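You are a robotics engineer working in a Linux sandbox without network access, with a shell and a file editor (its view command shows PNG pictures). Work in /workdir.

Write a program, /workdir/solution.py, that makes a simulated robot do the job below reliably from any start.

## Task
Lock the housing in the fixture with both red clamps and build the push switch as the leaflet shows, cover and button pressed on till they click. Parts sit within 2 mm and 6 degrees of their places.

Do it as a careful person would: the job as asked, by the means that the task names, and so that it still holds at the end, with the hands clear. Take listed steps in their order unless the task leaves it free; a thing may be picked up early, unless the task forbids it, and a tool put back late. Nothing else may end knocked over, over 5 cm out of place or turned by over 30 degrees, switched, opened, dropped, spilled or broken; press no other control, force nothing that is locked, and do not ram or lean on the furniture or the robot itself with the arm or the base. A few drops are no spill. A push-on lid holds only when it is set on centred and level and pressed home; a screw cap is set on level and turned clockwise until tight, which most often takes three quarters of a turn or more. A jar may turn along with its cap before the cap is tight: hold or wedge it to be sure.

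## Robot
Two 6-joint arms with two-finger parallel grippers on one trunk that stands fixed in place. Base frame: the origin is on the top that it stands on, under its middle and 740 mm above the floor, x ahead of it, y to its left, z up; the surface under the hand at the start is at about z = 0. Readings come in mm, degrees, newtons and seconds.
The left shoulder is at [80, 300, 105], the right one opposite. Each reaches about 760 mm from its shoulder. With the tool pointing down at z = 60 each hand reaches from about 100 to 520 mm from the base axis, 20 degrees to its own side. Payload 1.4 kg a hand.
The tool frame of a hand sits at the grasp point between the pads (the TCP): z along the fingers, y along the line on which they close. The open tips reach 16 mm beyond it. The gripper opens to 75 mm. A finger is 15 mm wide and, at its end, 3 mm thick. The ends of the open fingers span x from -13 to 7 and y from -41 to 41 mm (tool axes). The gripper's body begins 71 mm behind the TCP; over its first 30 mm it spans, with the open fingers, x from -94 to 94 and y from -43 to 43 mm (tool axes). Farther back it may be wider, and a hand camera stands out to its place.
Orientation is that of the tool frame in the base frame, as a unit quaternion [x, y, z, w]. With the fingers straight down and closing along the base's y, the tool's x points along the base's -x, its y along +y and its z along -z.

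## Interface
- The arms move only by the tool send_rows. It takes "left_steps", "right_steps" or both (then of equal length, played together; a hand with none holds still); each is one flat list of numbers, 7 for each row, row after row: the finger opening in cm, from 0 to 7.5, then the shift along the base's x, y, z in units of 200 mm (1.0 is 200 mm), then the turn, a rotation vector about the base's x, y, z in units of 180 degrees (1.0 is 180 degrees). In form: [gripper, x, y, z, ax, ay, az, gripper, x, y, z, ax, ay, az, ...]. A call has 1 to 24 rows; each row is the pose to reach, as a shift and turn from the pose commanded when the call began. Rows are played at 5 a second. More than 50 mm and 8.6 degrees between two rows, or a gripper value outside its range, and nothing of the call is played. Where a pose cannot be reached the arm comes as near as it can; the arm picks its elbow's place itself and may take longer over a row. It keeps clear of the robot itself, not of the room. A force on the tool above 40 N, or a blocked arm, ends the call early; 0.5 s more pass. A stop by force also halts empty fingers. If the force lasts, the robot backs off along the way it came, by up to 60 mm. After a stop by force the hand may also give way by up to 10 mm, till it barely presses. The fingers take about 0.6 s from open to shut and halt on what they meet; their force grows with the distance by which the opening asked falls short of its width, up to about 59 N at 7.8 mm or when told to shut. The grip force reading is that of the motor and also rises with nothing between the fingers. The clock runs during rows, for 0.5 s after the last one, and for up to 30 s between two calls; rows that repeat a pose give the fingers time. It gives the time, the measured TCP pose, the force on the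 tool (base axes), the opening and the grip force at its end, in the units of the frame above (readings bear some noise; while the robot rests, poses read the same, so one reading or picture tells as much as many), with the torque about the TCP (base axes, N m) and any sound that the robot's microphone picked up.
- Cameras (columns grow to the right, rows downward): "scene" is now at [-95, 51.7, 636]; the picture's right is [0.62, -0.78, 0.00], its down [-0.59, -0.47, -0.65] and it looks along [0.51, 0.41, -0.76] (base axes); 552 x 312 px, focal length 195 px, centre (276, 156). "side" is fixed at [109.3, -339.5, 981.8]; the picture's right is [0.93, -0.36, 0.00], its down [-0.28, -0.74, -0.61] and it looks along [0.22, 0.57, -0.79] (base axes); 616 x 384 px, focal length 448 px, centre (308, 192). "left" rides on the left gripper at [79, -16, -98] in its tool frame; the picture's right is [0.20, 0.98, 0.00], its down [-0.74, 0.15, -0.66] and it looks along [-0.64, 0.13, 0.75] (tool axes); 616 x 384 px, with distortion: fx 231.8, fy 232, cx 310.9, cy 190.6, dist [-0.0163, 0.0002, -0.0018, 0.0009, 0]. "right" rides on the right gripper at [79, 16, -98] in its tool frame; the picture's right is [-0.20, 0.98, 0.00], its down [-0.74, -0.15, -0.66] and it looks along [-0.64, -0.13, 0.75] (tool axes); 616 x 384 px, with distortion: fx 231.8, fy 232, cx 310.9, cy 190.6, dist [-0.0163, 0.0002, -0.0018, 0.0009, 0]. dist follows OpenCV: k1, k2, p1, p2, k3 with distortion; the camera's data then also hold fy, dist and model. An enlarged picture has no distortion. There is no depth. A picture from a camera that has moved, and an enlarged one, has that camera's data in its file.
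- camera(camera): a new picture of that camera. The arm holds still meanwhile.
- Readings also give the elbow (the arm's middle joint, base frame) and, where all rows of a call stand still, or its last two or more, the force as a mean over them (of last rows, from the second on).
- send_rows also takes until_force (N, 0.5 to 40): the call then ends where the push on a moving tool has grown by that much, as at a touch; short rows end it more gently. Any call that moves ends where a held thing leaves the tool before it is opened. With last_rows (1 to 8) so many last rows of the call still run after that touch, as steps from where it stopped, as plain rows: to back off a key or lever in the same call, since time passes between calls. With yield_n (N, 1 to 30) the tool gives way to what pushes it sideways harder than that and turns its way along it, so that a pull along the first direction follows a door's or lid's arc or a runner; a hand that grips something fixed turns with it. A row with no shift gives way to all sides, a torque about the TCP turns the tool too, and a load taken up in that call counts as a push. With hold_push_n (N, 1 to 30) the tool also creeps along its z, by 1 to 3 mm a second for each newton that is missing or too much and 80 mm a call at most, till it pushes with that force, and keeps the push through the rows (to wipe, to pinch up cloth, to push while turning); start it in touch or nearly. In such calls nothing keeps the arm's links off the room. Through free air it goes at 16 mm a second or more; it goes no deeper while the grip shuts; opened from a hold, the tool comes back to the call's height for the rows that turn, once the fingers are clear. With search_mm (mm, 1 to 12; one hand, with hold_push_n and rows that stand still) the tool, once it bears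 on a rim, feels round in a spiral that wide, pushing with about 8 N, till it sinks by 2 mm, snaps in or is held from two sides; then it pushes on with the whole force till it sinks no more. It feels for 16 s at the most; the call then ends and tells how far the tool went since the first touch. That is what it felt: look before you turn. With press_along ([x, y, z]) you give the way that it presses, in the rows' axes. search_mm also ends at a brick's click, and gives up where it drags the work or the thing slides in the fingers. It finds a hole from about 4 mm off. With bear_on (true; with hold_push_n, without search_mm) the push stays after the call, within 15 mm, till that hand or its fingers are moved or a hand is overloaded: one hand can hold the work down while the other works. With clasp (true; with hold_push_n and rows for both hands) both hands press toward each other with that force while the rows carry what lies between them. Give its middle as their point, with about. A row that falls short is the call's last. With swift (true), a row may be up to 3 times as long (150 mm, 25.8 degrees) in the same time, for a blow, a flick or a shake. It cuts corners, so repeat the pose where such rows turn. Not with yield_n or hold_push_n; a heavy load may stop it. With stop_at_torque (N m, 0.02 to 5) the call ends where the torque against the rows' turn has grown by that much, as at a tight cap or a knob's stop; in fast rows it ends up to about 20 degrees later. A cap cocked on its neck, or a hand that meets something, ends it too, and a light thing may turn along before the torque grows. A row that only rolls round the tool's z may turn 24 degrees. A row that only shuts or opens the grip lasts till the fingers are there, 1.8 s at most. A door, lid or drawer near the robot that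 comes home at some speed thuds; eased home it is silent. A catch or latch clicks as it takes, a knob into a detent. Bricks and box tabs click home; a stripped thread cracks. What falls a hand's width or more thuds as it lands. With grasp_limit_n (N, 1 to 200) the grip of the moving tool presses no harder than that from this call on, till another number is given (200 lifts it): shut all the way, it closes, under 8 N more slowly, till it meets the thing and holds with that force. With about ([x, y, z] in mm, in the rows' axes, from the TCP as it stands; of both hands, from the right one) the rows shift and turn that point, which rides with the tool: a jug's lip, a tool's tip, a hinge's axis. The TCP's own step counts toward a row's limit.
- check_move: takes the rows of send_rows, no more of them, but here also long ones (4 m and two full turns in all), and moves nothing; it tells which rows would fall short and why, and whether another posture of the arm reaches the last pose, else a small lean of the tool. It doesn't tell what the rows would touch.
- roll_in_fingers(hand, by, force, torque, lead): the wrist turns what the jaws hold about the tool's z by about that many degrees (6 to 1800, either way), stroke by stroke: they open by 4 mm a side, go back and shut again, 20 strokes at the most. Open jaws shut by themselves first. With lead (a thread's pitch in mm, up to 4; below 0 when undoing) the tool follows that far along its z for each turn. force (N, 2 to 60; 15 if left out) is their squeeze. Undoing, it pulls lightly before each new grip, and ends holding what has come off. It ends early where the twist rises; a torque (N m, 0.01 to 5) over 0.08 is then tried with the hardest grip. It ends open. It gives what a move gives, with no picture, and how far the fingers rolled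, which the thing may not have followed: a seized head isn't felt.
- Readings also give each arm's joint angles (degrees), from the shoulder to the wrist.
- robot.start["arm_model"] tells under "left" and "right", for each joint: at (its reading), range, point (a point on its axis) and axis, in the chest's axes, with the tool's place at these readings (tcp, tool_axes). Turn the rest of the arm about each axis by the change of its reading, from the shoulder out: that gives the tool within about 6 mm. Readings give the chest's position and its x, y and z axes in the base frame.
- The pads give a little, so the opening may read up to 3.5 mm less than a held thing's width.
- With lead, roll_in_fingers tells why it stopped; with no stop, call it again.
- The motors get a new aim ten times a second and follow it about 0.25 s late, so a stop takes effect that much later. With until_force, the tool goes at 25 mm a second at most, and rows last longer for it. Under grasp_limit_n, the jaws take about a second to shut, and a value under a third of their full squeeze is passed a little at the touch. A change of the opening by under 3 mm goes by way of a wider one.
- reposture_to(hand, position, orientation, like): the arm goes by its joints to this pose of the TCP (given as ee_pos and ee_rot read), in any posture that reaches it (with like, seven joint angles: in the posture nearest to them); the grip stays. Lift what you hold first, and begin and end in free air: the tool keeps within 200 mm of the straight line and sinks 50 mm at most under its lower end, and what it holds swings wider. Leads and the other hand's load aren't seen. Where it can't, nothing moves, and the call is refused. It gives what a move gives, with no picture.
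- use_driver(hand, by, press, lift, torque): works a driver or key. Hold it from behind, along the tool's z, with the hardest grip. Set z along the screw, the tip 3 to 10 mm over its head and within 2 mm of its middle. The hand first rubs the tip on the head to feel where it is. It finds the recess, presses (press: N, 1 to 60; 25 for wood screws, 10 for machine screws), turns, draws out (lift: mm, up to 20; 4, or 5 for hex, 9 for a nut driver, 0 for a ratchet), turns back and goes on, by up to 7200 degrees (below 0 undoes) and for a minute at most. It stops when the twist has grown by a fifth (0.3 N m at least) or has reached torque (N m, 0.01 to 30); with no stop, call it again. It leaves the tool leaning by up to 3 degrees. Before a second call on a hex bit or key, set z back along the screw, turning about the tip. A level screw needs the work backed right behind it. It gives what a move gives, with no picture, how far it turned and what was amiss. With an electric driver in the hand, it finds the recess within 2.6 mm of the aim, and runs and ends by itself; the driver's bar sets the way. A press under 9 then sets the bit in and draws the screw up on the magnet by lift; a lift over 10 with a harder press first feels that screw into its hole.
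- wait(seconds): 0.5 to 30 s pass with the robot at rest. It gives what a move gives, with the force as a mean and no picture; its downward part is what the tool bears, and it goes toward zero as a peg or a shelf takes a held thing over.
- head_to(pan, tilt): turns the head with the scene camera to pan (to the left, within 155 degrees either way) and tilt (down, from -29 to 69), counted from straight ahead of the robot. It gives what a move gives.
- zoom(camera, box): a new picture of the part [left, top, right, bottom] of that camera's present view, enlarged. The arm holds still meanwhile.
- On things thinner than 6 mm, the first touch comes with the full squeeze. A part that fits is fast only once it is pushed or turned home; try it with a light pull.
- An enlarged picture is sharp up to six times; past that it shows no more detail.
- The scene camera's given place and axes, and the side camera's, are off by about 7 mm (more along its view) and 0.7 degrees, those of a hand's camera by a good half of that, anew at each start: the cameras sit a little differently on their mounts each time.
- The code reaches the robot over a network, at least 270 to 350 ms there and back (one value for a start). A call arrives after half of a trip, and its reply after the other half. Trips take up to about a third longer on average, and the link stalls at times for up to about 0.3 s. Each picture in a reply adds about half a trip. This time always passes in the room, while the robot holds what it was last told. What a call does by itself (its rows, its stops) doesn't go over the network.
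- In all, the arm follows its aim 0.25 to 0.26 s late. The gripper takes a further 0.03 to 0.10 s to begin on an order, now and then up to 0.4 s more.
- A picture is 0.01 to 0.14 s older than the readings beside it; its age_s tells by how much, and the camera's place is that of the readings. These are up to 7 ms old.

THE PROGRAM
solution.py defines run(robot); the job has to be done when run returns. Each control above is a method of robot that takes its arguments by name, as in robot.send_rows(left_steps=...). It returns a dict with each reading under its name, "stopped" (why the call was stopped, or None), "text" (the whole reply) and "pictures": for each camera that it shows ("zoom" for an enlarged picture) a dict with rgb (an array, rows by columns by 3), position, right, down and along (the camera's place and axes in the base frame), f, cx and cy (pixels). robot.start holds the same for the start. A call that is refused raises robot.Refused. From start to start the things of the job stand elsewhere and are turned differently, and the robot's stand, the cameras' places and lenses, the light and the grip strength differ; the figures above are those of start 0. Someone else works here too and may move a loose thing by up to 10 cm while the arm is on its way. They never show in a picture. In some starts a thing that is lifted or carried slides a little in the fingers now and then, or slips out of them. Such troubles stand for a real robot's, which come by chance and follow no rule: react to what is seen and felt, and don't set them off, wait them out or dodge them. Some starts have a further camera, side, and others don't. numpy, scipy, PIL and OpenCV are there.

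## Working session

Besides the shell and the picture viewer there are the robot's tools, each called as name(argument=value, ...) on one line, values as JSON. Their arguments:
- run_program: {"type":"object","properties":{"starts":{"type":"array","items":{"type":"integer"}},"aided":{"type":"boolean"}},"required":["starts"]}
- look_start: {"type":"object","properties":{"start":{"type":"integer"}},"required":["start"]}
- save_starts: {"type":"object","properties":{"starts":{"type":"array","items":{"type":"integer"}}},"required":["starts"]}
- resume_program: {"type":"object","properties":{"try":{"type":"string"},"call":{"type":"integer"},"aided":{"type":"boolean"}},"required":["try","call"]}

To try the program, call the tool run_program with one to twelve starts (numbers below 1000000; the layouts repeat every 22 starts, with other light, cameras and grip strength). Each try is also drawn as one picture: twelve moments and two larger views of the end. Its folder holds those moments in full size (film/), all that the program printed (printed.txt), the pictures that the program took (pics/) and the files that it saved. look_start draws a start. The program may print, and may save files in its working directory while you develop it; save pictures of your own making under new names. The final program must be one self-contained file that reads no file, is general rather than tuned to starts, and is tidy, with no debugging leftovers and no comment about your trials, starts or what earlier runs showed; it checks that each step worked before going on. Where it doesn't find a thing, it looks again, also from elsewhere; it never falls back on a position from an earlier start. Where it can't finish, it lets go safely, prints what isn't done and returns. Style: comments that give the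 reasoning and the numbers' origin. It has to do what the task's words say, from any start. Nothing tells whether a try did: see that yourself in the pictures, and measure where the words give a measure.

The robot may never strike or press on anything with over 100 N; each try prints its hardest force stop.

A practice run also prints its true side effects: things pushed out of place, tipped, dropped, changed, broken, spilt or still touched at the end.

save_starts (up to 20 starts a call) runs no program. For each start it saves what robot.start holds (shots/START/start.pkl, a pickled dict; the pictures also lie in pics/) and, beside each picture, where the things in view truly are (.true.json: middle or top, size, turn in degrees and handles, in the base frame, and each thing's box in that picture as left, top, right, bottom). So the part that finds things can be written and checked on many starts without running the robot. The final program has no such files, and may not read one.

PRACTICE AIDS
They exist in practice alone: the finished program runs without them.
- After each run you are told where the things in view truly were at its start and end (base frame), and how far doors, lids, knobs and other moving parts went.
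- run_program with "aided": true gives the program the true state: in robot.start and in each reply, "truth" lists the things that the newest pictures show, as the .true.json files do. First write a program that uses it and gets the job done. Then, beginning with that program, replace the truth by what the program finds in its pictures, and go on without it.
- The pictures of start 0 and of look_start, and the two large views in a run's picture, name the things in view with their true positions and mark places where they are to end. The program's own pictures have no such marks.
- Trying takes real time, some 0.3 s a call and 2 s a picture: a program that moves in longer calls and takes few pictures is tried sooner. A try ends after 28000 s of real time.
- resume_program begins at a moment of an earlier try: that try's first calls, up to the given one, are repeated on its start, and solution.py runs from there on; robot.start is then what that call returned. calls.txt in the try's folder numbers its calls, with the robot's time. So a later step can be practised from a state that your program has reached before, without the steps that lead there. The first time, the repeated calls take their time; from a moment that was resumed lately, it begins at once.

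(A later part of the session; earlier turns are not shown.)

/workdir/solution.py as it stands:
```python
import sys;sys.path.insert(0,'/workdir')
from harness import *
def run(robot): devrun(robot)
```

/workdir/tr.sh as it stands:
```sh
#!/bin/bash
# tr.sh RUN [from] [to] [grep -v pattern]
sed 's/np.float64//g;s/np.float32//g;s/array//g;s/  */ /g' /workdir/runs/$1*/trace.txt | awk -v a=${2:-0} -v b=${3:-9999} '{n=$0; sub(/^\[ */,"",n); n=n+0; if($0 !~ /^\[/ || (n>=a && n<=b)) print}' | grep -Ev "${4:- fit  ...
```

run_program(starts=[55,56,57,58,59,61,63,52])

```text
start 55: the program ran to its end; ended at 1030 s after 385 calls; force stops 0; side effects: none; picture: runs/045_start55/film.png
truly, at the start (base frame, mm): long switch housing middle [567.0, 532.0, 11.0], turned -137.0 degrees; orange mains terminal middle [670.0, 538.0, 13.0], turned -19.0 degrees; green load terminal middle [281.0, 218.0, 13.0], turned -111.0 degrees; contact unit middle [569.0, 361.0, 20.0], turned 8.0 degrees; cord grip middle [275.0, 340.0, 12.0], turned -107.0 degrees; cord grip middle [210.0, 87.0, 12.0], turned 98.0 degrees; pilot lamp middle [338.0, 385.0, 16.0], turned -138.0 degrees; switch cover middle [139.0, 25.0, 10.0], turned 88.0 degrees; button cap middle [234.0, -116.0, 8.0], turned -90.0 degrees; leaflet middle [519.0, -23.0, 133.0], turned -150.0 degrees; right swing clamp middle [324.0, 152.0, 83.0], turned to 0.0 degrees (shut 90.0, open 0.0); left swing clamp middle [442.0, 270.0, 83.0], turned to 0.0 degrees (shut 90.0, open 0.0)
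truly, at the end (base frame, mm): long switch housing middle [386.0, 208.0, 73.0], turned -135.0 degrees; orange mains terminal middle [639.0, 528.0, 14.0], turned -62.0 degrees; green load terminal middle [281.0, 218.0, 13.0], turned -111.0 degrees; contact unit middle [381.0, 213.0, 89.0], turned -135.0 degrees; cord grip middle [275.0, 340.0, 12.0], turned -107.0 degrees; cord grip middle [210.0, 87.0, 12.0], turned 98.0 degrees; pilot lamp middle [338.0, 385.0, 16.0], turned -138.0 degrees; switch cover middle [139.0, 25.0, 10.0], turned 88.0 degrees; button cap middle [234.0, -116.0, 8.0], turned -90.0 degrees; left swing clamp middle [442.0, 265.0, 83.0], turned to 90.0 degrees (shut 90.0, open 0.0); right swing clamp middle [329.0, 152.0, 83.0], turned to 90.0 degrees (shut 90.0, open 0.0); leaflet middle [516.0, -21.0, 133.0], turned -151.0 degrees
truly, parts that move: right swing clamp turns from 90 (shut) to 0 (open) degrees: 0 at the start, 0 to 90 on the way, 90 at the end; left swing clamp turns from 90 (shut) to 0 (open) degrees: 0 at the start, 0 to 90 on the way, 90 at the end
setback: the housing is not where it was
setback: the housing is not where it was
setback: the orange terminal is not to be found
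setback: the orange terminal is not to be found
setback: the orange terminal is not to be found
setback: the orange terminal is not to be found
setback: the orange terminal is not to be found
setback: the orange terminal is not to be found
setback: the orange terminal is not to be found
setback: the orange terminal is not to be found
setback: the orange terminal is not to be found
setback: the orange terminal is not to be found
setback: the orange terminal is not to be found
setback: the orange terminal is not to be found
setback: the orange terminal is not to be found
setback: the orange terminal is not to be found
setback: the orange terminal is not to be found
setback: the orange terminal is not to be found
setback: the orange terminal is not to be found
setback: the orange terminal is not to be found
setback: the orange terminal is not to be found
setback: the orange terminal is not to be found
setback: the orange terminal is not to be found
setback: the orange terminal is not to be found
setback: the orange terminal is not to be found
not done: orange terminal, green terminal, first cord grip, second cord grip, lamp, cover, button

start 56: the program ran to its end; ended at 959 s after 420 calls; force stops 0; side effects: none; picture: runs/045_start56/film.png
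truly, at the start (base frame, mm): long switch housing middle [540.0, 441.0, 11.0], turned 23.0 degrees; orange mains terminal middle [667.0, 539.0, 13.0], turned -74.0 degrees; green load terminal middle [267.0, 228.0, 13.0], turned 111.0 degrees; contact unit middle [380.0, 353.0, 20.0], turned 11.0 degrees; cord grip middle [201.0, -113.0, 12.0], turned 143.0 degrees; cord grip middle [111.0, 147.0, 12.0], turned 140.0 degrees; pilot lamp middle [639.0, 260.0, 16.0], turned -21.0 degrees; switch cover middle [265.0, 12.0, 10.0], turned -77.0 degrees; button cap middle [90.0, 104.0, 8.0], turned -144.0 degrees; left swing clamp middle [442.0, 270.0, 83.0], turned to 0.0 degrees (shut 90.0, open 0.0); right swing clamp middle [324.0, 152.0, 83.0], turned to 0.0 degrees (shut 90.0, open 0.0); leaflet middle [560.0, -70.0, 133.0], turned -140.0 degrees
truly, at the end (base frame, mm): long switch housing middle [386.0, 209.0, 73.0], turned -135.0 degrees; orange mains terminal middle [405.0, 238.0, 82.0], turned -135.0 degrees; green load terminal middle [357.0, 190.0, 82.0], turned -135.0 degrees; contact unit middle [381.0, 213.0, 89.0], turned -135.0 degrees; cord grip middle [422.0, 221.0, 81.0], turned -135.0 degrees; cord grip middle [374.0, 172.0, 81.0], turned -135.0 degrees; pilot lamp middle [399.0, 197.0, 85.0], turned -25.0 degrees; switch cover middle [386.0, 209.0, 89.0], turned -135.0 degrees; button cap middle [381.0, 213.0, 109.0], turned -52.0 degrees; right swing clamp middle [329.0, 152.0, 83.0], turned to 90.0 degrees (shut 90.0, open 0.0); left swing clamp middle [442.0, 265.0, 83.0], turned to 90.0 degrees (shut 90.0, open 0.0); leaflet middle [560.0, -70.0, 133.0], turned -140.0 degrees
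truly, parts that move: left swing clamp turns from 90 (shut) to 0 (open) degrees: 0 at the start, 0 to 90 on the way, 90 at the end; right swing clamp turns from 90 (shut) to 0 (open) degrees: 0 at the start, 0 to 90 on the way, 90 at the end
setback: the orange terminal is not where it was
setback: a move is beyond the left arm's joints
setback: the orange terminal is not where it was
setback: a move is beyond the left arm's joints
setback: the orange terminal is not where it was
setback: a move is beyond the left arm's joints
setback: the lamp is not where it was
setback: something is in the left arm's way
setback: a move is beyond the left arm's joints
the switch is built and clamped

start 57: the program ran to its end; ended at 1536 s after 691 calls; force stops 0; side effects: none; picture: runs/045_start57/film.png
truly, at the start (base frame, mm): long switch housing middle [261.0, 273.0, 11.0], turned 79.0 degrees; orange mains terminal middle [632.0, 439.0, 13.0], turned 55.0 degrees; green load terminal middle [445.0, 64.0, 13.0], turned -176.0 degrees; contact unit middle [513.0, 465.0, 20.0], turned 78.0 degrees; cord grip middle [335.0, 57.0, 12.0], turned 49.0 degrees; cord grip middle [257.0, 42.0, 12.0], turned -114.0 degrees; pilot lamp middle [652.0, 258.0, 16.0], turned -75.0 degrees; switch cover middle [276.0, -102.0, 10.0], turned -123.0 degrees; button cap middle [229.0, 75.0, 8.0], turned 125.0 degrees; left swing clamp middle [442.0, 270.0, 83.0], turned to 0.0 degrees (shut 90.0, open 0.0); right swing clamp middle [324.0, 152.0, 83.0], turned to 0.0 degrees (shut 90.0, open 0.0); leaflet middle [582.0, -25.0, 133.0], turned -134.0 degrees
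truly, at the end (base frame, mm): long switch housing middle [386.0, 209.0, 73.0], turned -135.0 degrees; orange mains terminal middle [405.0, 238.0, 82.0], turned -135.0 degrees; green load terminal middle [357.0, 190.0, 82.0], turned -135.0 degrees; contact unit middle [382.0, 213.0, 89.0], turned -135.0 degrees; cord grip middle [374.0, 172.0, 81.0], turned 45.0 degrees; cord grip middle [423.0, 221.0, 81.0], turned -135.0 degrees; pilot lamp middle [398.0, 196.0, 85.0], turned -54.0 degrees; switch cover middle [386.0, 209.0, 89.0], turned -135.0 degrees; button cap middle [382.0, 213.0, 109.0], turned 172.0 degrees; left swing clamp middle [442.0, 265.0, 83.0], turned to 90.0 degrees (shut 90.0, open 0.0); right swing clamp middle [329.0, 152.0, 83.0], turned to 90.0 degrees (shut 90.0, open 0.0)
truly, parts that move: left swing clamp turns from 90 (shut) to 0 (open) degrees: 0 at the start, 0 to 90 on the way, 90 at the end; right swing clamp turns from 90 (shut) to 0 (open) degrees: 0 at the start, 0 to 90 on the way, 90 at the end
setback: the left clamp is not where it was
setback: the left clamp is not where it was
setback: something is in the left arm's way
setback: the orange terminal is not where it was
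setback: the orange terminal is not where it was
setback: something is in the left arm's way
 ** On entry to DLASCL parameter number  4 had an illegal value
 ** On entry to DLASCL parameter number  4 had an illegal value
 ** On entry to DLASCL parameter number  4 had an illegal value
 ** On entry to DLASCL parameter number  4 had an illegal value
 ** On entry to DLASCL parameter number  5 had an illegal value
 ** On entry to DLASCL parameter number  4 had an illegal value
setback: SVD did not converge in Linear Least Squares
setback: the orange terminal is not where it was
setback: the lamp is not where it was
setback: the cover cannot be made out in the fingers
setback: the cover is not where it was
the switch is built and clamped

start 58: the program ran to its end; ended at 494 s after 203 calls; force stops 0; side effects: none; picture: runs/045_start58/film.png
truly, at the start (base frame, mm): long switch housing middle [416.0, 438.0, 11.0], turned -153.0 degrees; orange mains terminal middle [637.0, 511.0, 13.0], turned 58.0 degrees; green load terminal middle [441.0, 149.0, 13.0], turned -67.0 degrees; contact unit middle [601.0, 269.0, 20.0], turned 71.0 degrees; cord grip middle [141.0, -142.0, 12.0], turned 63.0 degrees; cord grip middle [360.0, 14.0, 12.0], turned -130.0 degrees; switch cover middle [199.0, 29.0, 10.0], turned -91.0 degrees; button cap middle [216.0, -167.0, 8.0], turned -176.0 degrees; left swing clamp middle [442.0, 270.0, 83.0], turned to 0.0 degrees (shut 90.0, open 0.0); right swing clamp middle [324.0, 152.0, 83.0], turned to 0.0 degrees (shut 90.0, open 0.0); leaflet middle [593.0, -5.0, 133.0], turned -145.0 degrees
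truly, at the end (base frame, mm): long switch housing middle [385.0, 208.0, 73.0], turned -135.0 degrees; orange mains terminal middle [636.0, 511.0, 13.0], turned 57.0 degrees; green load terminal middle [441.0, 149.0, 13.0], turned -67.0 degrees; contact unit middle [380.0, 212.0, 89.0], turned -135.0 degrees; cord grip middle [141.0, -142.0, 12.0], turned 63.0 degrees; cord grip middle [360.0, 14.0, 12.0], turned -130.0 degrees; pilot lamp middle [717.0, 473.0, 16.0], turned -82.0 degrees; switch cover middle [199.0, 29.0, 10.0], turned -91.0 degrees; button cap middle [216.0, -167.0, 8.0], turned -176.0 degrees; left swing clamp middle [442.0, 265.0, 83.0], turned to 90.0 degrees (shut 90.0, open 0.0)
truly, parts that move: left swing clamp turns from 90 (shut) to 0 (open) degrees: 0 at the start, 0 to 90 on the way, 90 at the end; right swing clamp turns from 90 (shut) to 0 (open) degrees: 0 at the start, 0 to 90 on the way, 90 at the end
  r = _umath_linalg.det(a, signature=signature)
setback: SVD did not converge
setback: the orange terminal cannot be gripped
setback: no free way for the left arm
setback: no free way for the left arm
setback: no free way for the left arm
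setback: no free way for the left arm
setback: no free way for the left arm
setback: no free way for the left arm
setback: no free way for the left arm
setback: no free way for the left arm
setback: no free way for the left arm
setback: no free way for the left arm
setback: no free way for the left arm
setback: no free way for the left arm
setback: no free way for the left arm
setback: no free way for the left arm
setback: no free way for the left arm
setback: no free way for the left arm
setback: no free way for the left arm
setback: no free way for the left arm
setback: no free way for the left arm
setback: no free way for the left arm
setback: no free way for the left arm
setback: no free way for the left arm
setback: no free way for the left arm
setback: no free way for the left arm
setback: no free way for the left arm
not done: orange terminal, green terminal, first cord grip, second cord grip, lamp, cover, button

start 59: the program ran to its end; ended at 872 s after 362 calls; force stops 0; side effects: none; picture: runs/045_start59/film.png
truly, at the start (base frame, mm): long switch housing middle [463.0, 528.0, 11.0], turned 75.0 degrees; orange mains terminal middle [260.0, 355.0, 13.0], turned -69.0 degrees; green load terminal middle [410.0, 128.0, 13.0], turned 150.0 degrees; contact unit middle [622.0, 487.0, 20.0], turned 30.0 degrees; cord grip middle [306.0, 77.0, 12.0], turned -144.0 degrees; cord grip middle [190.0, 278.0, 12.0], turned -28.0 degrees; pilot lamp middle [273.0, 285.0, 16.0], turned 112.0 degrees; switch cover middle [256.0, 4.0, 10.0], turned 61.0 degrees; button cap middle [130.0, 10.0, 8.0], turned -25.0 degrees; left swing clamp middle [371.0, 270.0, 83.0], turned to 0.0 degrees (shut 90.0, open 0.0); right swing clamp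 middle [253.0, 152.0, 83.0], turned to 0.0 degrees (shut 90.0, open 0.0); leaflet middle [513.0, -28.0, 133.0], turned -131.0 degrees
truly, at the end (base frame, mm): long switch housing middle [315.0, 208.0, 73.0], turned -135.0 degrees; orange mains terminal middle [334.0, 237.0, 82.0], turned -135.0 degrees; green load terminal middle [286.0, 190.0, 82.0], turned -135.0 degrees; contact unit middle [310.0, 213.0, 89.0], turned -135.0 degrees; cord grip middle [303.0, 172.0, 81.0], turned -135.0 degrees; cord grip middle [351.0, 221.0, 81.0], turned -135.0 degrees; pilot lamp middle [327.0, 197.0, 85.0], turned -25.0 degrees; switch cover middle [315.0, 208.0, 89.0], turned -135.0 degrees; button cap middle [310.0, 213.0, 109.0], turned 22.0 degrees; left swing clamp middle [371.0, 265.0, 83.0], turned to 90.0 degrees (shut 90.0, open 0.0); right swing clamp middle [259.0, 152.0, 83.0], turned to 90.0 degrees (shut 90.0, open 0.0); leaflet middle [513.0, -28.0, 133.0], turned -131.0 degrees
truly, parts that move: left swing clamp turns from 90 (shut) to 0 (open) degrees: 0 at the start, 0 to 90 on the way, 90 at the end; right swing clamp turns from 90 (shut) to 0 (open) degrees: 0 at the start, 0 to 90 on the way, 90 at the end
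the switch is built and clamped

start 61: the program ran to its end; ended at 1057 s after 473 calls; force stops 0; side effects: none; picture: runs/045_start61/film.png
truly, at the start (base frame, mm): long switch housing middle [712.0, 473.0, 11.0], turned -25.0 degrees; orange mains terminal middle [613.0, 435.0, 13.0], turned 127.0 degrees; green load terminal middle [250.0, -7.0, 13.0], turned -51.0 degrees; contact unit middle [534.0, 190.0, 20.0], turned -47.0 degrees; cord grip middle [213.0, 25.0, 12.0], turned 113.0 degrees; cord grip middle [197.0, 144.0, 12.0], turned 162.0 degrees; pilot lamp middle [646.0, 275.0, 16.0], turned -15.0 degrees; switch cover middle [135.0, 64.0, 10.0], turned 39.0 degrees; button cap middle [135.0, 204.0, 8.0], turned -26.0 degrees; left swing clamp middle [442.0, 270.0, 83.0], turned to 0.0 degrees (shut 90.0, open 0.0); right swing clamp middle [324.0, 152.0, 83.0], turned to 0.0 degrees (shut 90.0, open 0.0); leaflet middle [566.0, 7.0, 133.0], turned -141.0 degrees
truly, at the end (base frame, mm): long switch housing middle [386.0, 209.0, 73.0], turned -135.0 degrees; orange mains terminal middle [405.0, 237.0, 82.0], turned -135.0 degrees; green load terminal middle [357.0, 190.0, 82.0], turned -135.0 degrees; contact unit middle [382.0, 214.0, 89.0], turned -135.0 degrees; cord grip middle [422.0, 221.0, 81.0], turned 45.0 degrees; cord grip middle [374.0, 172.0, 81.0], turned -135.0 degrees; pilot lamp middle [398.0, 197.0, 85.0], turned 154.0 degrees; switch cover middle [386.0, 209.0, 89.0], turned -135.0 degrees; button cap middle [382.0, 214.0, 109.0], turned -158.0 degrees; left swing clamp middle [442.0, 265.0, 83.0], turned to 90.0 degrees (shut 90.0, open 0.0); right swing clamp middle [329.0, 152.0,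 83.0], turned to 90.0 degrees (shut 90.0, open 0.0)
truly, parts that move: left swing clamp turns from 90 (shut) to 0 (open) degrees: 0 at the start, 0 to 90 on the way, 90 at the end; right swing clamp turns from 90 (shut) to 0 (open) degrees: 0 at the start, 0 to 90 on the way, 90 at the end
setback: the lamp cannot be made out in the fingers
setback: the lamp cannot be made out in the fingers
setback: the lamp cannot be made out in the fingers
the switch is built and clamped

start 63: the program ran to its end; ended at 1030 s after 481 calls; force stops 0; side effects: none; picture: runs/045_start63/film.png
truly, at the start (base frame, mm): long switch housing middle [602.0, 338.0, 11.0], turned -16.0 degrees; orange mains terminal middle [668.0, 587.0, 13.0], turned 13.0 degrees; green load terminal middle [426.0, 86.0, 13.0], turned -75.0 degrees; contact unit middle [595.0, 507.0, 20.0], turned -58.0 degrees; cord grip middle [165.0, 2.0, 12.0], turned -2.0 degrees; cord grip middle [202.0, 244.0, 12.0], turned -103.0 degrees; pilot lamp middle [349.0, 328.0, 16.0], turned 150.0 degrees; switch cover middle [229.0, 52.0, 10.0], turned 136.0 degrees; button cap middle [100.0, -13.0, 8.0], turned -170.0 degrees; left swing clamp middle [442.0, 270.0, 83.0], turned to 0.0 degrees (shut 90.0, open 0.0); right swing clamp middle [324.0, 152.0, 83.0], turned to 0.0 degrees (shut 90.0, open 0.0); leaflet middle [602.0, -27.0, 133.0], turned -134.0 degrees
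truly, at the end (base frame, mm): long switch housing middle [386.0, 208.0, 73.0], turned -135.0 degrees; orange mains terminal middle [405.0, 238.0, 82.0], turned -135.0 degrees; green load terminal middle [357.0, 189.0, 82.0], turned -135.0 degrees; contact unit middle [380.0, 213.0, 89.0], turned -135.0 degrees; cord grip middle [422.0, 221.0, 81.0], turned 45.0 degrees; cord grip middle [374.0, 172.0, 81.0], turned 45.0 degrees; pilot lamp middle [398.0, 196.0, 85.0], turned 114.0 degrees; switch cover middle [386.0, 208.0, 89.0], turned -135.0 degrees; button cap middle [380.0, 213.0, 109.0], turned -127.0 degrees; left swing clamp middle [442.0, 265.0, 83.0], turned to 90.0 degrees (shut 90.0, open 0.0); right swing clamp middle [329.0, 152.0, 83.0], turned to 90.0 degrees (shut 90.0, open 0.0)
truly, parts that move: left swing clamp turns from 90 (shut) to 0 (open) degrees: 0 at the start, 0 to 90 on the way, 90 at the end; right swing clamp turns from 90 (shut) to 0 (open) degrees: 0 at the start, 0 to 90 on the way, 90 at the end
setback: the orange terminal is not where it was
setback: the orange terminal is not where it was
the switch is built and clamped

start 52: the program ran to its end; ended at 1245 s after 484 calls; force stops 0; side effects: none; picture: runs/045_start52/film.png
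truly, at the start (base frame, mm): long switch housing middle [206.0, 488.0, 11.0], turned 30.0 degrees; orange mains terminal middle [401.0, 570.0, 13.0], turned -87.0 degrees; green load terminal middle [146.0, 52.0, 13.0], turned 20.0 degrees; contact unit middle [113.0, 372.0, 20.0], turned 135.0 degrees; cord grip middle [352.0, -226.0, 12.0], turned 84.0 degrees; cord grip middle [428.0, -163.0, 12.0], turned -58.0 degrees; switch cover middle [-15.0, 151.0, 10.0], turned -36.0 degrees; button cap middle [217.0, -97.0, 8.0], turned -14.0 degrees; left swing clamp middle [221.0, 303.0, 83.0], turned to 0.0 degrees (shut 90.0, open 0.0); leaflet middle [461.0, 259.0, 133.0], turned -94.0 degrees; right swing clamp middle [221.0, 137.0, 83.0], turned to 0.0 degrees (shut 90.0, open 0.0)
truly, at the end (base frame, mm): long switch housing middle [225.0, 220.0, 73.0], turned -90.0 degrees; orange mains terminal middle [217.0, 253.0, 82.0], turned -90.0 degrees; green load terminal middle [217.0, 185.0, 82.0], turned -90.0 degrees; contact unit middle [218.0, 219.0, 89.0], turned -90.0 degrees; cord grip middle [242.0, 253.0, 81.0], turned -90.0 degrees; pilot lamp middle [241.0, 219.0, 85.0], turned -51.0 degrees; switch cover middle [225.0, 220.0, 89.0], turned -90.0 degrees; button cap middle [218.0, 219.0, 109.0], turned -9.0 degrees; left swing clamp middle [225.0, 299.0, 83.0], turned to 90.0 degrees (shut 90.0, open 0.0); right swing clamp middle [225.0, 141.0, 83.0], turned to 90.0 degrees (shut 90.0, open 0.0); leaflet middle [461.0, 259.0, 133.0], turned -94.0 degrees
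truly, parts that move: left swing clamp turns from 90 (shut) to 0 (open) degrees: 0 at the start, 0 to 90 on the way, 90 at the end; right swing clamp turns from 90 (shut) to 0 (open) degrees: 0 at the start, 0 to 90 on the way, 90 at the end
setback: no free way for the left arm
setback: the left arm would come too near to the robot's body
the switch is built and clamped
```

```bash
cd /workdir; cp safe_044.py solution.py; W=230 ./tr.sh 045_start55 40 300 " fit | route |FIND|FOUND|plates|deliver|settle|entry|down|seen|hints" | head -90
```

```text
[ 40] inspect green terminal [265. 224. 12.] 1 ((0.77), (0.8), (0.48), '(273.2 219.0 -1.1 | 0.1 -0.3 -110.7)')
[ 40] inspect green terminal [277. 221. 12.] 1 ((0.77), (0.8), (0.48), '(273.2 219.0 -1.1 | 0.1 -0.3 -110.7)')
[ 42] inspect contact unit [331. 726. 9.] 1 None
[ 42] inspect contact unit [346. 741. 9.] 1 None
[ 42] inspect contact unit [382. 684. 9.] 1 None
[ 42] inspect contact unit [346. 741. 17.] 5 None
[ 42] inspect contact unit [328. 723. 17.] 5 None
[ 42] inspect contact unit [382. 684. 9.] 5 None
[ 46] inspect first cord grip [198. 80. 12.] 1 ((0.69), (0.7), (1.39), '(201.5 84.7 0.1 | 0.0 0.1 98.9)')
[ 46] inspect first cord grip [162. 67. 12.] 1 ((0.31), (0.53), (0.84), '(158.2 62.9 -0.7 | 0.2 0.2 89.9)')
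[ 46] inspect first cord grip [196. 80. 9.] 3 ((0.51), (0.79), (0.01), '(199.7 96.7 12.5 | 63.6 71.6 -61.2)')
[ 46] inspect first cord grip [257. 98. 9.] 3 ((0.38), (0.63), (0.02), '(271.0 112.2 4.3 | 85.8 -34.9 -34.5)')
[ 49] inspect housing [561. 539. 7.] 1 ((0.73), (0.87), (0.3), '(554.8 539.5 -0.5 | 0.8 0.4 -136.0)')
[ 51] inspect second cord grip [262. 344. 12.] 1 ((0.72), (0.79), (1.51), '(262.2 343.3 0.7 | 0.2 0.0 73.7)')
[ 51] inspect second cord grip [262. 344. 9.] 3 ((0.59), (0.9), (0.0), '(262.3 343.4 25.2 | 107.8 -144.1 -0.7)')
[ 51] explore [220. 560. 0.] 0.938946144750708
[ 53] explore [560. 320. 0.] 0.6535026522538497
[ 57] inspect contact unit [564. 371. 9.] 1 ((0.63), (0.68), (0.23), '(557.7 370.0 -2.3 | 0.5 -0.1 8.4)')
[ 57] inspect contact unit [561. 356. 9.] 1 ((0.16), (0.57), (0.03), '(558.5 367.3 1.7 | 0.1 0.1 98.4)')
[ 57] inspect contact unit [558. 374. 17.] 5 ((0.37), (0.63), (0.01), '(544.1 368.6 12.5 | -6.7 88.9 6.5)')
[ 57] inspect contact unit [558. 359. 17.] 5 ((0.36), (0.63), (0.07), '(544.1 368.6 12.5 | -6.7 88.9 6.5)')
[ 57] ADVANCE housing clock 173.8
[ 57] choice housing 3.7 ('left', '(3.9 -0.0 24.0 | -177.3 0.0 31.3)', '(0.0 0.0 0.0 | 0.0 0.0 0.0)', (75.0))
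[ 60] SETBACK the housing is not where it was 
[ 61] ADVANCE housing clock 192.0
[ 63] inspect housing [556. 545. 7.] 1 ((0.71), (0.83), (0.26), '(551.0 540.2 0.3 | 1.1 1.3 -136.0)')
[ 63] inspect housing [542. 518. 41.] 5 ((0.47), (0.77), (0.1), '(550.4 540.0 14.1 | 67.5 -161.9 -7.6)')
[ 63] inspect housing [553. 539. 12.] 5 ((0.45), (0.78), (0.05), '(549.9 540.5 14.0 | 68.5 -162.5 -3.9)')
[ 63] ADVANCE housing clock 196.2
[ 63] choice housing 6.4 ('left', '(3.9 -0.0 24.0 | -177.3 0.0 31.3)', '(0.0 0.0 0.0 | 0.0 0.0 0.0)', (75.0))
[ 76] SETBACK the housing is not where it was 
[ 77] ADVANCE housing clock 234.5
[ 79] inspect housing [546. 538. 7.] 1 ((0.69), (0.83), (0.25), '(551.1 540.3 0.2 | 1.0 1.3 -135.9)')
[ 79] inspect housing [546. 520. 41.] 5 ((0.43), (0.79), (0.08), '(550.1 540.3 14.2 | 68.2 -162.2 -4.5)')
[ 79] inspect housing [553. 541. 12.] 5 ((0.48), (0.77), (0.01), '(550.5 539.7 14.7 | 67.4 -161.8 -6.6)')
[ 79] ADVANCE housing clock 238.8
[ 79] choice housing 10.1 ('left', '(5.7 -0.0 23.8 | -173.9 0.0 46.6)', '(0.0 0.0 0.0 | 0.0 0.0 0.0)', (75.0))
[ 85] closed 55.2 56.0 56.0
[ 87] ADVANCE housing clock 267.1
[106] seat housing (-0.1 0.3 -0.5 | 0.3 -0.1 0.0)
[106] ADVANCE left clamp clock 311.8
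[116] TEXT send_rows None heard: click
[117] turned (-82.2 -2.0 -0.2 | -0.4 0.1 90.7) [-10.8, 1.7, -0.9] ['heard: click']
[121] clamp left clamp 90.06471283705623
[121] ADVANCE right clamp clock 343.4
[128] TEXT send_rows None heard: click
[129] turned (85.3 -0.2 1.0 | 1.6 -0.8 -90.4) [5.2, -8.0, 2.1] ['heard: click']
[133] clamp right clamp 90.00105489450594
[133] ADVANCE contact unit clock 370.8
[133] choice contact unit 3.9 ('left', '(-1.0 -1.7 46.2 | -151.1 -87.3 -13.2)', '(0.0 0.0 0.0 | 0.0 0.0 0.0)', (26.0))
[147] closed 5.4 7.0 7.0
[149] ADVANCE contact unit clock 400.0
[165] seat contact unit (-0.2 0.0 -0.4 | -0.6 -0.3 0.2)
[165] ADVANCE orange terminal clock 440.1
[165] choice orange terminal 15.9 ('left', '(-7.3 -0.0 28.6 | 0.0 140.0 0.0)', '(-0.3 -3.3 0.5 | -16.8 1.3 -1.5)', (58.0))
[165] stroke orange terminal -4.801102002168715 ('left', '(672.2 545.2 37.2 | 72.1 130.8 42.3)', ([ 17., 68., -59., -48., 4., -76.]), ([-98.67, -35.91, 0. ]), ([22.21, 10.49, 25.44]))
[172] raked (5.0 -15.6 17.0 | 2.4 0.9 0.1) -1.7 (673.5 546.8 37.3 | 71.6 131.1 42.5) (673.5 546.8 37.3 | 71.6 131.1 42.5)
[173] ADVANCE orange terminal clock 468.0
[175] inspect orange terminal [615. 540. 12.] 1 ((0.17), (0.58), (0.0), '(623.9 538.1 0.7 | -0.1 -0.1 122.8)')
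[175] inspect orange terminal [560. 512. 12.] 1 None
[175] inspect orange terminal [615. 540. 13.] 5 ((0.35), (0.65), (0.05), '(632.8 546.1 11.0 | 111.2 29.0 -110.0)')
[175] inspect orange terminal [560. 512. 12.] 5 None
[177] inspect orange terminal [628. 541. 12.] 1 ((0.21), (0.54), (0.0), '(623.7 538.3 -2.0 | -0.1 0.2 -30.1)')
[177] inspect orange terminal [628. 541. 13.] 5 ((0.34), (0.66), (0.06), '(632.6 546.3 11.3 | 111.5 29.1 -109.6)')
[177] explore [520. 580. 0.] 0.9169235879591529
[181] inspect orange terminal [627. 542. 12.] 1 ((0.15), (0.59), (0.02), '(626.3 538.9 -3.9 | -0.5 -0.1 114.9)')
[181] inspect orange terminal [627. 542. 13.] 5 ((0.32), (0.62), (0.1), '(632.4 547.4 10.1 | 111.1 32.3 -111.5)')
[181] explore [400. 560. 0.] 0.3136989338089446
[183] explore [640. 440. 0.] 0.08315706546224196
[197] explore [480. 360. 0.] 0.05308349328097765
[199] explore [380. 700. 0.] 0.051560096874276054
[201] explore [540. 280. 0.] 0.035607672472670646
[203] explore [440. 380. 0.] 0.023999682496538957
[205] explore [180. 560. 0.] 0.02101587910887375
[207] explore [540. 280. 0.] 0.016823951371185836
[209] explore [-40. 360. 0.] 0.01649531039231409
[212] explore [ 120. -420. 0.] 0.015754421759347062
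[216] explore [ 20. -440. 0.] 0.013453300562986662
[219] explore [420. 360. 0.] 0.012696039316362304
[222] explore [-100. 0. 0.] 0.010357218984400647
[225] SETBACK the orange terminal is not to be found 
[225] ADVANCE orange terminal clock 592.6
[225] explore [ 220. -460. 0.] 0.01008378198691828
[227] explore [500. 340. 0.] 0.010032230081791244
[230] explore [-20. 260. 0.] 0.009624938008665986
[258] inspect orange terminal [618. 544. 12.] 1 ((0.3), (0.65), (0.04), '(624.7 537.7 -2.5 | 0.3 0.3 29.7)')
[258] inspect orange terminal [618. 544. 13.] 5 ((0.27), (0.71), (0.0), '(614.4 533.3 12.9 | -8.1 88.0 10.9)')
[258] inspect orange terminal [636. 538. 13.] 5 ((0.27), (0.71), (0.0), '(614.4 533.3 12.9 | -8.1 88.0 10.9)')
[258] explore [ 540. -160. 0.] 0.008858151546121056
[261] explore [860. 400. 0.] 0.008785767666162984
```

```bash
cd /workdir; W=230 ./tr.sh 045_start58 150 300 " route |FIND|FOUND|plates|deliver|entry|down|seen|hints" | head -75
```

```text
[154] fit contact unit sup 0.60 mer 0.59 L1553 f795 off (-0.1 -3.3 0.6 | 0.5 -0.5 0.2) sig 7.0 6.1 0.5s
[154] ADVANCE contact unit clock 399.4
[154] choice contact unit 1.0 ('left', '(-0.0 -0.0 31.4 | 180.0 -0.0 0.0)', '(0.0 0.0 0.0 | 0.0 0.0 0.0)', (48.0))
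[156] fit contact unit sup 0.66 mer 0.65 L1946 f1154 off (0.3 -0.9 -0.4 | 0.2 -0.9 0.3) sig 4.0 1.0 1.1s
[156] settle (0.5 2.2 0.0 | -0.0 0.5 -0.4) -> (0.5 2.2 0.0 | -0.0 0.5 -0.4) in 0
[158] fit contact unit sup 0.68 mer 0.68 L1945 f1030 off (-0.0 -0.5 -0.2 | -0.1 -0.2 -0.0) sig 1.9 0.5 2.7s
[158] settle (0.2 -0.2 -0.3 | 0.0 0.1 0.2) -> (0.2 -0.2 -0.3 | 0.0 0.1 0.2) in 0
[159] closed 28.1 29.0 29.0
[161] fit contact unit sup 0.70 mer 0.69 L1848 f1031 off (0.2 0.1 -0.9 | 0.1 0.2 -0.3) sig 1.7 2.7 0.5s
[161] ADVANCE contact unit clock 414.4
[163] fit fixture sup 0.80 mer 0.80 L2403 f406 off (0.3 -0.8 -0.7 | -0.2 -0.0 0.2) sig 3.7 0.9 0.7s
[163] fit housing sup 0.66 mer 0.65 L2519 f406 off (-0.0 -0.0 -0.3 | 0.1 0.4 -0.2) sig 0.7 0.4 0.2s
[163] fit contact unit sup 0.70 mer 0.70 L731 f406 off (-0.2 -0.1 -0.2 | -0.0 0.3 -0.0) sig 1.1 1.6 0.6s
[165] settle (1.4 -0.7 17.2 | 0.7 -1.1 -0.3) -> (0.6 -0.2 -0.9 | 0.0 -0.3 0.1) in 2
[166] fit fixture sup 0.77 mer 0.76 L2462 f421 off (0.5 -0.4 0.2 | -0.3 -0.2 0.1) sig 1.8 0.5 3.3s
[166] fit housing sup 0.64 mer 0.64 L2824 f421 off (0.2 -0.1 0.0 | 0.1 0.1 -0.1) sig 0.6 0.3 0.4s
[166] fit contact unit sup 0.67 mer 0.67 L753 f421 off (-0.1 -0.0 -0.1 | -0.1 0.1 0.0) sig 1.2 1.6 1.3s
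[166] settle (0.3 0.3 -1.0 | -0.1 -0.1 0.1) -> (0.3 0.3 -1.0 | -0.1 -0.1 0.1) in 0
[168] fit fixture sup 0.76 mer 0.75 L2370 f393 off (-0.1 0.0 -1.5 | 0.1 -0.1 0.0) sig 1.4 0.4 3.8s
[168] fit housing sup 0.62 mer 0.62 L2888 f393 off (0.1 -0.1 -0.5 | 0.1 0.0 -0.0) sig 0.5 0.3 0.4s
[168] fit contact unit sup 0.73 mer 0.72 L538 f393 off (-0.6 -0.2 -0.7 | -0.1 0.4 -0.0) sig 1.2 1.6 0.9s
[172] fit fixture sup 0.77 mer 0.77 L2502 f438 off (0.1 -0.6 0.7 | -0.2 0.1 0.1) sig 1.9 0.5 2.7s
[172] fit housing sup 0.63 mer 0.63 L3087 f438 off (0.2 -0.0 0.0 | -0.1 0.0 -0.0) sig 0.6 0.3 0.7s
[172] fit contact unit sup 0.69 mer 0.68 L609 f438 off (-0.4 0.1 -0.6 | -0.3 0.6 0.1) sig 2.1 1.2 0.9s
[172] seat contact unit (-0.1 0.1 0.1 | -0.3 0.7 0.1)
[172] ADVANCE orange terminal clock 439.6
[172] choice orange terminal 12.9 ('left', '(-7.3 -0.0 31.7 | 0.0 140.0 0.0)', '(0.0 0.0 0.0 | 0.0 0.0 0.0)', (48.0))
[175] fit orange terminal sup 0.71 mer 0.70 L1838 f992 off (1.3 1.9 0.1 | -0.1 -0.4 -0.2) sig 4.6 1.1 1.0s
[180] settle (1.1 3.8 -4.5 | -0.1 0.2 0.9) -> (2.9 0.8 -0.6 | 0.2 0.2 0.7) in 5
[182] fit orange terminal sup 0.49 mer 0.47 L1984 f1085 off (0.5 0.8 0.2 | -0.2 1.0 -0.3) sig 2.4 0.7 1.5s
[191] settle (-2.0 0.3 1.9 | 0.3 0.6 0.3) -> (-1.9 -0.9 -1.0 | -0.6 -1.2 -0.5) in 9
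[192] fit orange terminal sup 0.49 mer 0.47 L1967 f1070 off (0.8 -0.6 0.8 | 0.1 0.8 0.5) sig 2.8 0.8 0.9s
[203] SETBACK SVD did not converge Traceback (most recent call last):
 File "/workdir/parts/90_job.py", line 89, in insist
 action()
 ~~~~~~^^
 File "/workdir/parts/90_job.py", line 103, in <lambda>
 if not self.insist(lambda: self.advance(name), lambda: name in self.fitted, 24):
 ~~~~~~~~~~~~^^^^^^
 File "/workdir/harness.py", line 73, in advance
 return _advance(self,name)
 File "/workdir/parts/90_job.py", line 40, in advance
 self.fetch(name)
 ~~~~~~~~~~^^^^^^
 File "/workdir/parts/90_job.py", line 50, in fetch
 self.pick(grasp[1], name, *grasp[2:])
 ~~~~~~~~~^^^^^^^^^^^^^^^^^^^^^^^^^^^^
 File "/workdir/parts/85_handling.py", line 54, in pick
 above, self.source = self.close_on(arm, name, grasp, opening), self.pose(name)
 ~~~~~~~~~~~~~^^^^^^^^^^^^^^^^^^^^^^^^^^^
 File "/workdir/parts/85_handling.py", line 44, in close_on
 if not arm.settle(target(), within=1.3):
 ~~~~~~~~~~^^^^^^^^^^^^^^^^^^^^^^
 File "/workdir/harness.py", line 43, in settle
 n=W[0].n;e0=fmt(inv(self.T)@T);r=_settle(self,T,*a,**k);say(f' settle {e0} -> {fmt(inv(self.T)@T)} in {W[0].n-n}');return r
 ~~~~~~~^^^^^^^^^^^^^^^
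 File "/workdir/parts/60_arm.py", line 187, in settle
 turn = Rotation.from_matrix(T[:3, :3] @ self.T[:3, :3].T).as_rotvec(degrees=True)
 ~~~~~~~~~~~~~~~~~~~~^^^^^^^^^^^^^^^^^^^^^^^^^^^^^^
 File "scipy/spatial/transform/_rotation.pyx", line 1159, in scipy.spatial.transform._rotation.Rotation.from_matrix
 u, s, vh = gufunc(a, signature=signature)
 ~~~~~~^^^^^^^^^^^^^^^^^^^^^^^^
 raise LinAlgError("SVD did not converge")
numpy.linalg.LinAlgError: SVD did not converge

[203] ADVANCE orange terminal clock 494.2
[203] choice orange terminal inf False
[203] stroke orange terminal inf False
[203] SETBACK the orange terminal cannot be gripped 
[203] ADVANCE orange terminal clock 494.2
[203] explore [640. 520. 0.] 0.8162817741461222
[203] SETBACK no free way for the left arm 
[203] ADVANCE orange terminal clock 494.2
```

```bash
cd /workdir; W=200 ./tr.sh 045_start55 0 87 "FIND|FOUND|deliver|entry|down|seen|hints|inspect" | head -90; W=200 ./tr.sh 045_start55 165 178 "FIND|FOUND|deliver|entry|down|seen|hints|inspect"; ls runs/045_start55/pics | sed -n 1,400p | tr '\n' ' ' | sed 's/[0-9]*_[a-z]*.json //g' | cut -c1-2500
```

```text
[ 1] route left [ 62. -44. 22. -22. 0. 0.] 1 0.8s
[ 3] route right [ 12. -44. 22. -22. 0. 0.] 1 1.1s
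[ 15] plates 0.86 (5.7 1.1 3.6 | 0.0 -0.3 -0.1)
[ 15] plates fixture 0.6181373980144145
[ 15] plates leaflet 0.8554175474739003
[ 15] route left [ 55. -44. 22. -22. 0. 0.] 1 0.1s
[ 16] route right [ 0. -44. 22. -22. 0. 0.] 1 0.1s
[ 19] route left [-11. -17. 11. -15. -2. 85.] 1 0.2s
[ 21] fit fixture sup 0.60 mer 0.59 L1694 f232 off (-0.4 18.0 12.2 | 2.3 1.4 -1.8) sig 35.8 5.1 3.5s
[ 21] fit left clamp sup 0.59 mer 0.59 L235 f232 off (-0.1 0.2 -0.2 | -0.1 0.0 1.8) sig 1.4 3.0 2.0s
[ 21] fit right clamp sup 0.74 mer 0.74 L305 f232 off (0.0 -0.1 -0.3 | 0.1 0.2 0.3) sig 1.4 3.0 2.0s
[ 21] fit leaflet sup 0.83 mer 0.82 L280 f232 off (-3.5 1.7 1.6 | 0.1 0.1 -0.7) sig 3.4 1.6 1.3s
[ 21] route left [ 2. 20. -14. -11. -1. 52.] 1 0.2s
[ 23] fit fixture sup 0.65 mer 0.62 L1813 f290 off (-2.6 -5.0 -5.1 | 0.4 0.5 0.1) sig 6.5 1.3 3.1s
[ 23] fit left clamp sup 0.62 mer 0.61 L392 f290 off (-0.1 -0.1 -0.4 | 0.1 0.0 -0.9) sig 0.9 1.7 2.3s
[ 23] fit right clamp sup 0.00 mer 0.00 L0 f290 off (0.0 0.0 0.0 | 0.0 0.0 0.0) sig 0.9 0.7 0.8s
[ 23] route left [-24. 12. -4. -13. -1. -3.] 1 0.3s
[ 25] fit fixture sup 0.66 mer 0.65 L4168 f349 off (2.2 2.0 -0.3 | 0.5 0.1 0.1) sig 4.5 1.1 4.9s
[ 25] fit left clamp sup 0.56 mer 0.56 L498 f349 off (-0.0 0.1 -0.4 | -0.0 0.1 -0.1) sig 0.8 0.7 0.7s
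[ 25] fit right clamp sup 0.73 mer 0.72 L524 f349 off (-0.0 0.0 -0.4 | 0.0 0.1 -0.1) sig 0.8 0.7 0.5s
[ 25] route left [-21. 16. -9. -12. 0. -54.] 1 0.2s
[ 27] fit fixture sup 0.73 mer 0.72 L3319 f268 off (-0.8 -0.6 -1.1 | -0.6 0.3 -0.1) sig 3.9 0.9 2.8s
[ 27] fit left clamp sup 0.58 mer 0.57 L498 f268 off (-0.0 0.2 -0.8 | 0.1 0.1 -0.4) sig 0.9 0.5 1.0s
[ 27] fit right clamp sup 0.54 mer 0.54 L436 f268 off (-0.0 0.1 -0.5 | 0.0 -0.0 -0.0) sig 0.8 0.4 0.2s
[ 27] route left [-80. 25. -5. -10. -1. -54.] 1 0.3s
[ 29] route left [ 16. 54. -46. -43. 3. -86.] 2 2.1s
[ 32] route left [-75. 20. 3. -43. 3. -83.] 2 0.6s
[ 35] route left [ 8. 2. 17. -25. 1. -80.] 3 0.8s
[ 38] route left [-22. -2. 24. -26. 0. -28.] 1 0.3s
[ 40] route left [ 43. 32. -15. -37. 2. -84.] 1 0.1s
[ 43] route left [-64. 14. 8. -13. -2. -81.] 3 1.6s
[ 46] route left [ 19. 48. -41. -27. 2. -84.] 2 0.5s
[ 49] route left [ 1. 5. 19. -15. -2. -80.] 1 0.2s
[ 51] explore [220. 560. 0.] 0.938946144750708
[ 51] route left [ 53. 4. 6. -15. 1. -85.] 1 0.2s
[ 53] explore [560. 320. 0.] 0.6535026522538497
[ 53] route left [ -1. 26. -17. -28. 1. -87.] 1 0.3s
[ 55] route left [ 1. 32. -15. -37. 2. -84.] 1 0.2s
[ 57] ADVANCE housing clock 173.8
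[ 57] choice housing 3.7 ('left', '(3.9 -0.0 24.0 | -177.3 0.0 31.3)', '(0.0 0.0 0.0 | 0.0 0.0 0.0)', (75.0))
[ 57] route left [ 25. 63. -64. -17. 6. 18.] 2 1.1s
[ 60] fit housing sup 0.14 mer 0.14 L3519 f403 off (1.3 0.9 1.4 | 0.6 0.3 0.3) sig 4.5 1.1 2.4s
[ 60] SETBACK the housing is not where it was 
[ 61] ADVANCE housing clock 192.0
[ 61] route left [ 32. 36. -19. -37. -2. 84.] 2 0.6s
[ 63] ADVANCE housing clock 196.2
[ 63] choice housing 6.4 ('left', '(3.9 -0.0 24.0 | -177.3 0.0 31.3)', '(0.0 0.0 0.0 | 0.0 0.0 0.0)', (75.0))
[ 63] route left [ 25. 57. -53. -24. 6. 18.] 2 0.2s
[ 65] fit housing sup 0.61 mer 0.59 L3428 f421 off (-4.6 -2.2 -2.0 | -0.5 -0.1 0.6) sig 4.2 1.0 2.0s
[ 66] settle (-2.3 3.0 6.7 | -1.4 0.9 -0.2) -> (1.9 -0.2 3.6 | -0.3 0.7 0.0) in 1
[ 68] fit housing sup 0.57 mer 0.55 L3368 f382 off (-2.5 1.3 0.2 | 0.3 -0.3 -0.2) sig 2.1 0.6 1.2s
[ 75] settle (0.1 -0.3 2.3 | 0.1 1.1 0.2) -> (1.2 0.1 0.3 | -0.1 0.2 0.1) in 7
[ 76] fit housing sup 0.24 mer 0.22 L3292 f373 off (-2.9 1.2 1.4 | -0.3 0.3 -0.1) sig 2.5 0.7 3.1s
[ 76] SETBACK the housing is not where it was 
[ 77] ADVANCE housing clock 234.5
[ 77] route left [ 33. 36. -19. -37. -2. 84.] 2 0.4s
[ 79] ADVANCE housing clock 238.8
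[ 79] choice housing 10.1 ('left', '(5.7 -0.0 23.8 | -173.9 0.0 46.6)', '(0.0 0.0 0.0 | 0.0 0.0 0.0)', (75.0))
[ 79] route left [ 24. 42. -22. -49. 10. 18.] 2 0.4s
[ 81] fit housing sup 0.52 mer 0.51 L3379 f458 off (-1.0 -2.3 -2.1 | -0.1 -0.4 0.4) sig 4.1 1.0 0.6s
[ 82] settle (-6.0 0.6 2.5 | -0.6 -0.1 -0.5) -> (1.5 0.0 2.3 | -0.1 0.5 0.2) in 1
[ 84] fit housing sup 0.47 mer 0.47 L3906 f425 off (0.1 0.4 -0.5 | -0.2 0.3 -0.2) sig 1.8 0.5 1.4s
[ 84] settle (-0.1 -0.3 0.9 | 0.0 -0.2 0.2) -> (-0.1 -0.3 0.9 | 0.0 -0.2 0.2) in 0
[ 85] closed 55.2 56.0 56.0
[ 87] fit housing sup 0.45 mer 0.45 L3963 f416 off (0.0 0.0 0.6 | -0.0 -0.8 -0.2) sig 1.6 2.7 1.7s
[ 87] ADVANCE housing clock 267.1
[ 87] route left [-24. 5. 13. -29. 29. 67.] 2 5.7s
[165] fit fixture sup 0.54 mer 0.53 L3957 f617 off (-0.2 0.8 2.0 | 0.5 0.1 0.2) sig 2.1 0.5 2.8s
[165] fit housing sup 0.57 mer 0.55 L4286 f617 off (-0.1 -0.1 -0.7 | -0.4 0.0 -0.0) sig 0.5 0.3 0.4s
[165] fit contact unit sup 0.67 mer 0.66 L849 f617 off (-0.3 -0.1 -0.9 | -0.6 -0.3 0.2) sig 2.1 1.2 0.6s
[165] seat contact unit (-0.2 0.0 -0.4 | -0.6 -0.3 0.2)
[165] ADVANCE orange terminal clock 440.1
[165] choice orange terminal 15.9 ('left', '(-7.3 -0.0 28.6 | 0.0 140.0 0.0)', '(-0.3 -3.3 0.5 | -16.8 1.3 -1.5)', (58.0))
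[165] stroke orange terminal -4.801102002168715 ('left', '(672.2 545.2 37.2 | 72.1 130.8 42.3)', ([ 17., 68., -59., -48., 4., -76.]), ([-98.67, -35.91, 0. ]), ([22.21, 10.49, 25.44]))
[165] route left [ 17. 66. -59. -48. 4. -76.] 2 0.4s
[168] fit orange terminal sup 0.80 mer 0.79 L1412 f732 off (0.1 4.4 1.9 | 0.3 0.2 0.6) sig 4.5 1.2 1.7s
[170] fit orange terminal sup 0.80 mer 0.80 L1618 f823 off (0.1 0.9 0.3 | 0.0 0.1 0.1) sig 1.6 0.4 0.8s
[172] raked (5.0 -15.6 17.0 | 2.4 0.9 0.1) -1.7 (673.5 546.8 37.3 | 71.6 131.1 42.5) (673.5 546.8 37.3 | 71.6 131.1 42.5)
[173] ADVANCE orange terminal clock 468.0
[173] route left [ 17. 44. -35. -29. 2. -84.] 1 0.1s
[177] explore [520. 580. 0.] 0.9169235879591529
[177] route left [ 30. 40. -40. -20. 1. -58.] 1 0.0s
000_left.png 000_right.png 000_scene.png 000_side.png 007_scene.png 008_zoom.png 009_zoom.png 010_zoom.png 011_zoom.png 012_zoom.png 013_zoom.png 014_zoom.png 015_zoom.png 016_zoom.png 021_zoom.png 024_left.png 027_zoom.png 030_zoom.png 032_zoom.png 035_zoom.png 039_zoom.png 045_zoom.png 049_zoom.png 051_zoom.png 054_zoom.png 055_left.png 059_zoom.png 063_zoom.png 065_zoom.png 068_left.png 071_left.png 073_zoom.png 077_zoom.png 081_zoom.png 084_zoom.png 087_zoom.png 096_zoom.png 100_zoom.png 103_zoom.png 106_zoom.png 109_zoom.png 113_left.png 116_left.png 119_left.png 122_left.png 124_left.png 126_left.png 131_left.png 133_zoom.png 136_zoom.png 139_zoom.png 147_zoom.png 150_zoom.png 153_zoom.png 161_zoom.png 163_zoom.png 167_zoom.png 171_zoom.png 178_zoom.png 183_zoom.png 187_zoom.png 189_zoom.png 191_zoom.png 196_zoom.png 199_zoom.png 202_zoom.png 207_zoom.png 208_left.png 209_zoom.png 211_left.png 214_zoom.png 216_left.png 218_left.png 221_scene.png 222_zoom.png 223_zoom.png 224_zoom.png 225_zoom.png 226_zoom.png 227_zoom.png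 228_zoom.png 229_zoom.png 230_zoom.png 232_left.png 234_left.png 236_left.png 238_left.png 241_left.png 243_left.png 246_left.png 251_left.png 254_left.png 257_left.png 261_left.png 263_left.png 266_left.png 269_zoom.png 271_right.png 274_zoom.png 276_zoom.png 278_zoom.png 280_right.png 284_scene.png 285_zoom.png 286_zoom.png 287_zoom.png 288_zoom.png 289_zoom.png 290_zoom.png 291_zoom.png 292_zoom.png 293_zoom.png 295_zoom.png 298_left.png 301_left.png 304_left.png 306_left.png 309_left.png 311_left.png 313_zoom.png 316_left.png 319_left.png 321_left.png 323_left.png 325_left.png 327_left.png 329_left.png 332_left.png 334_zoom.png 337_scene.png 338_zoom.png 339_zoom.png 340_zoom.png 341_zoom.png 342_zoom.png 343_zoom.png 344_zoom.png 345_zoom.png 346_zoom.png 348_zoom.png 350_left.png 354_right.png 360_left.png 362_left.png 364_left.png 366_left.png 368_left.png 370_left.png 373_left.png 376_left.png 378_left.png 381_left.png 383_left.png 385_left.png 388_scene.png 389_zoom.png 390_zoom.png 391_zoom.png 392_zoom.png 393_zoom.png 394_zoom.png 395_zoom.png 396_zoom.png 397_zoom.png 399_zoom.png 403_left.png 406_left.png 408_left.png 412_left.png 415_left.png 417_left.png 419_left.png 422_right.png 427_left.png 
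```

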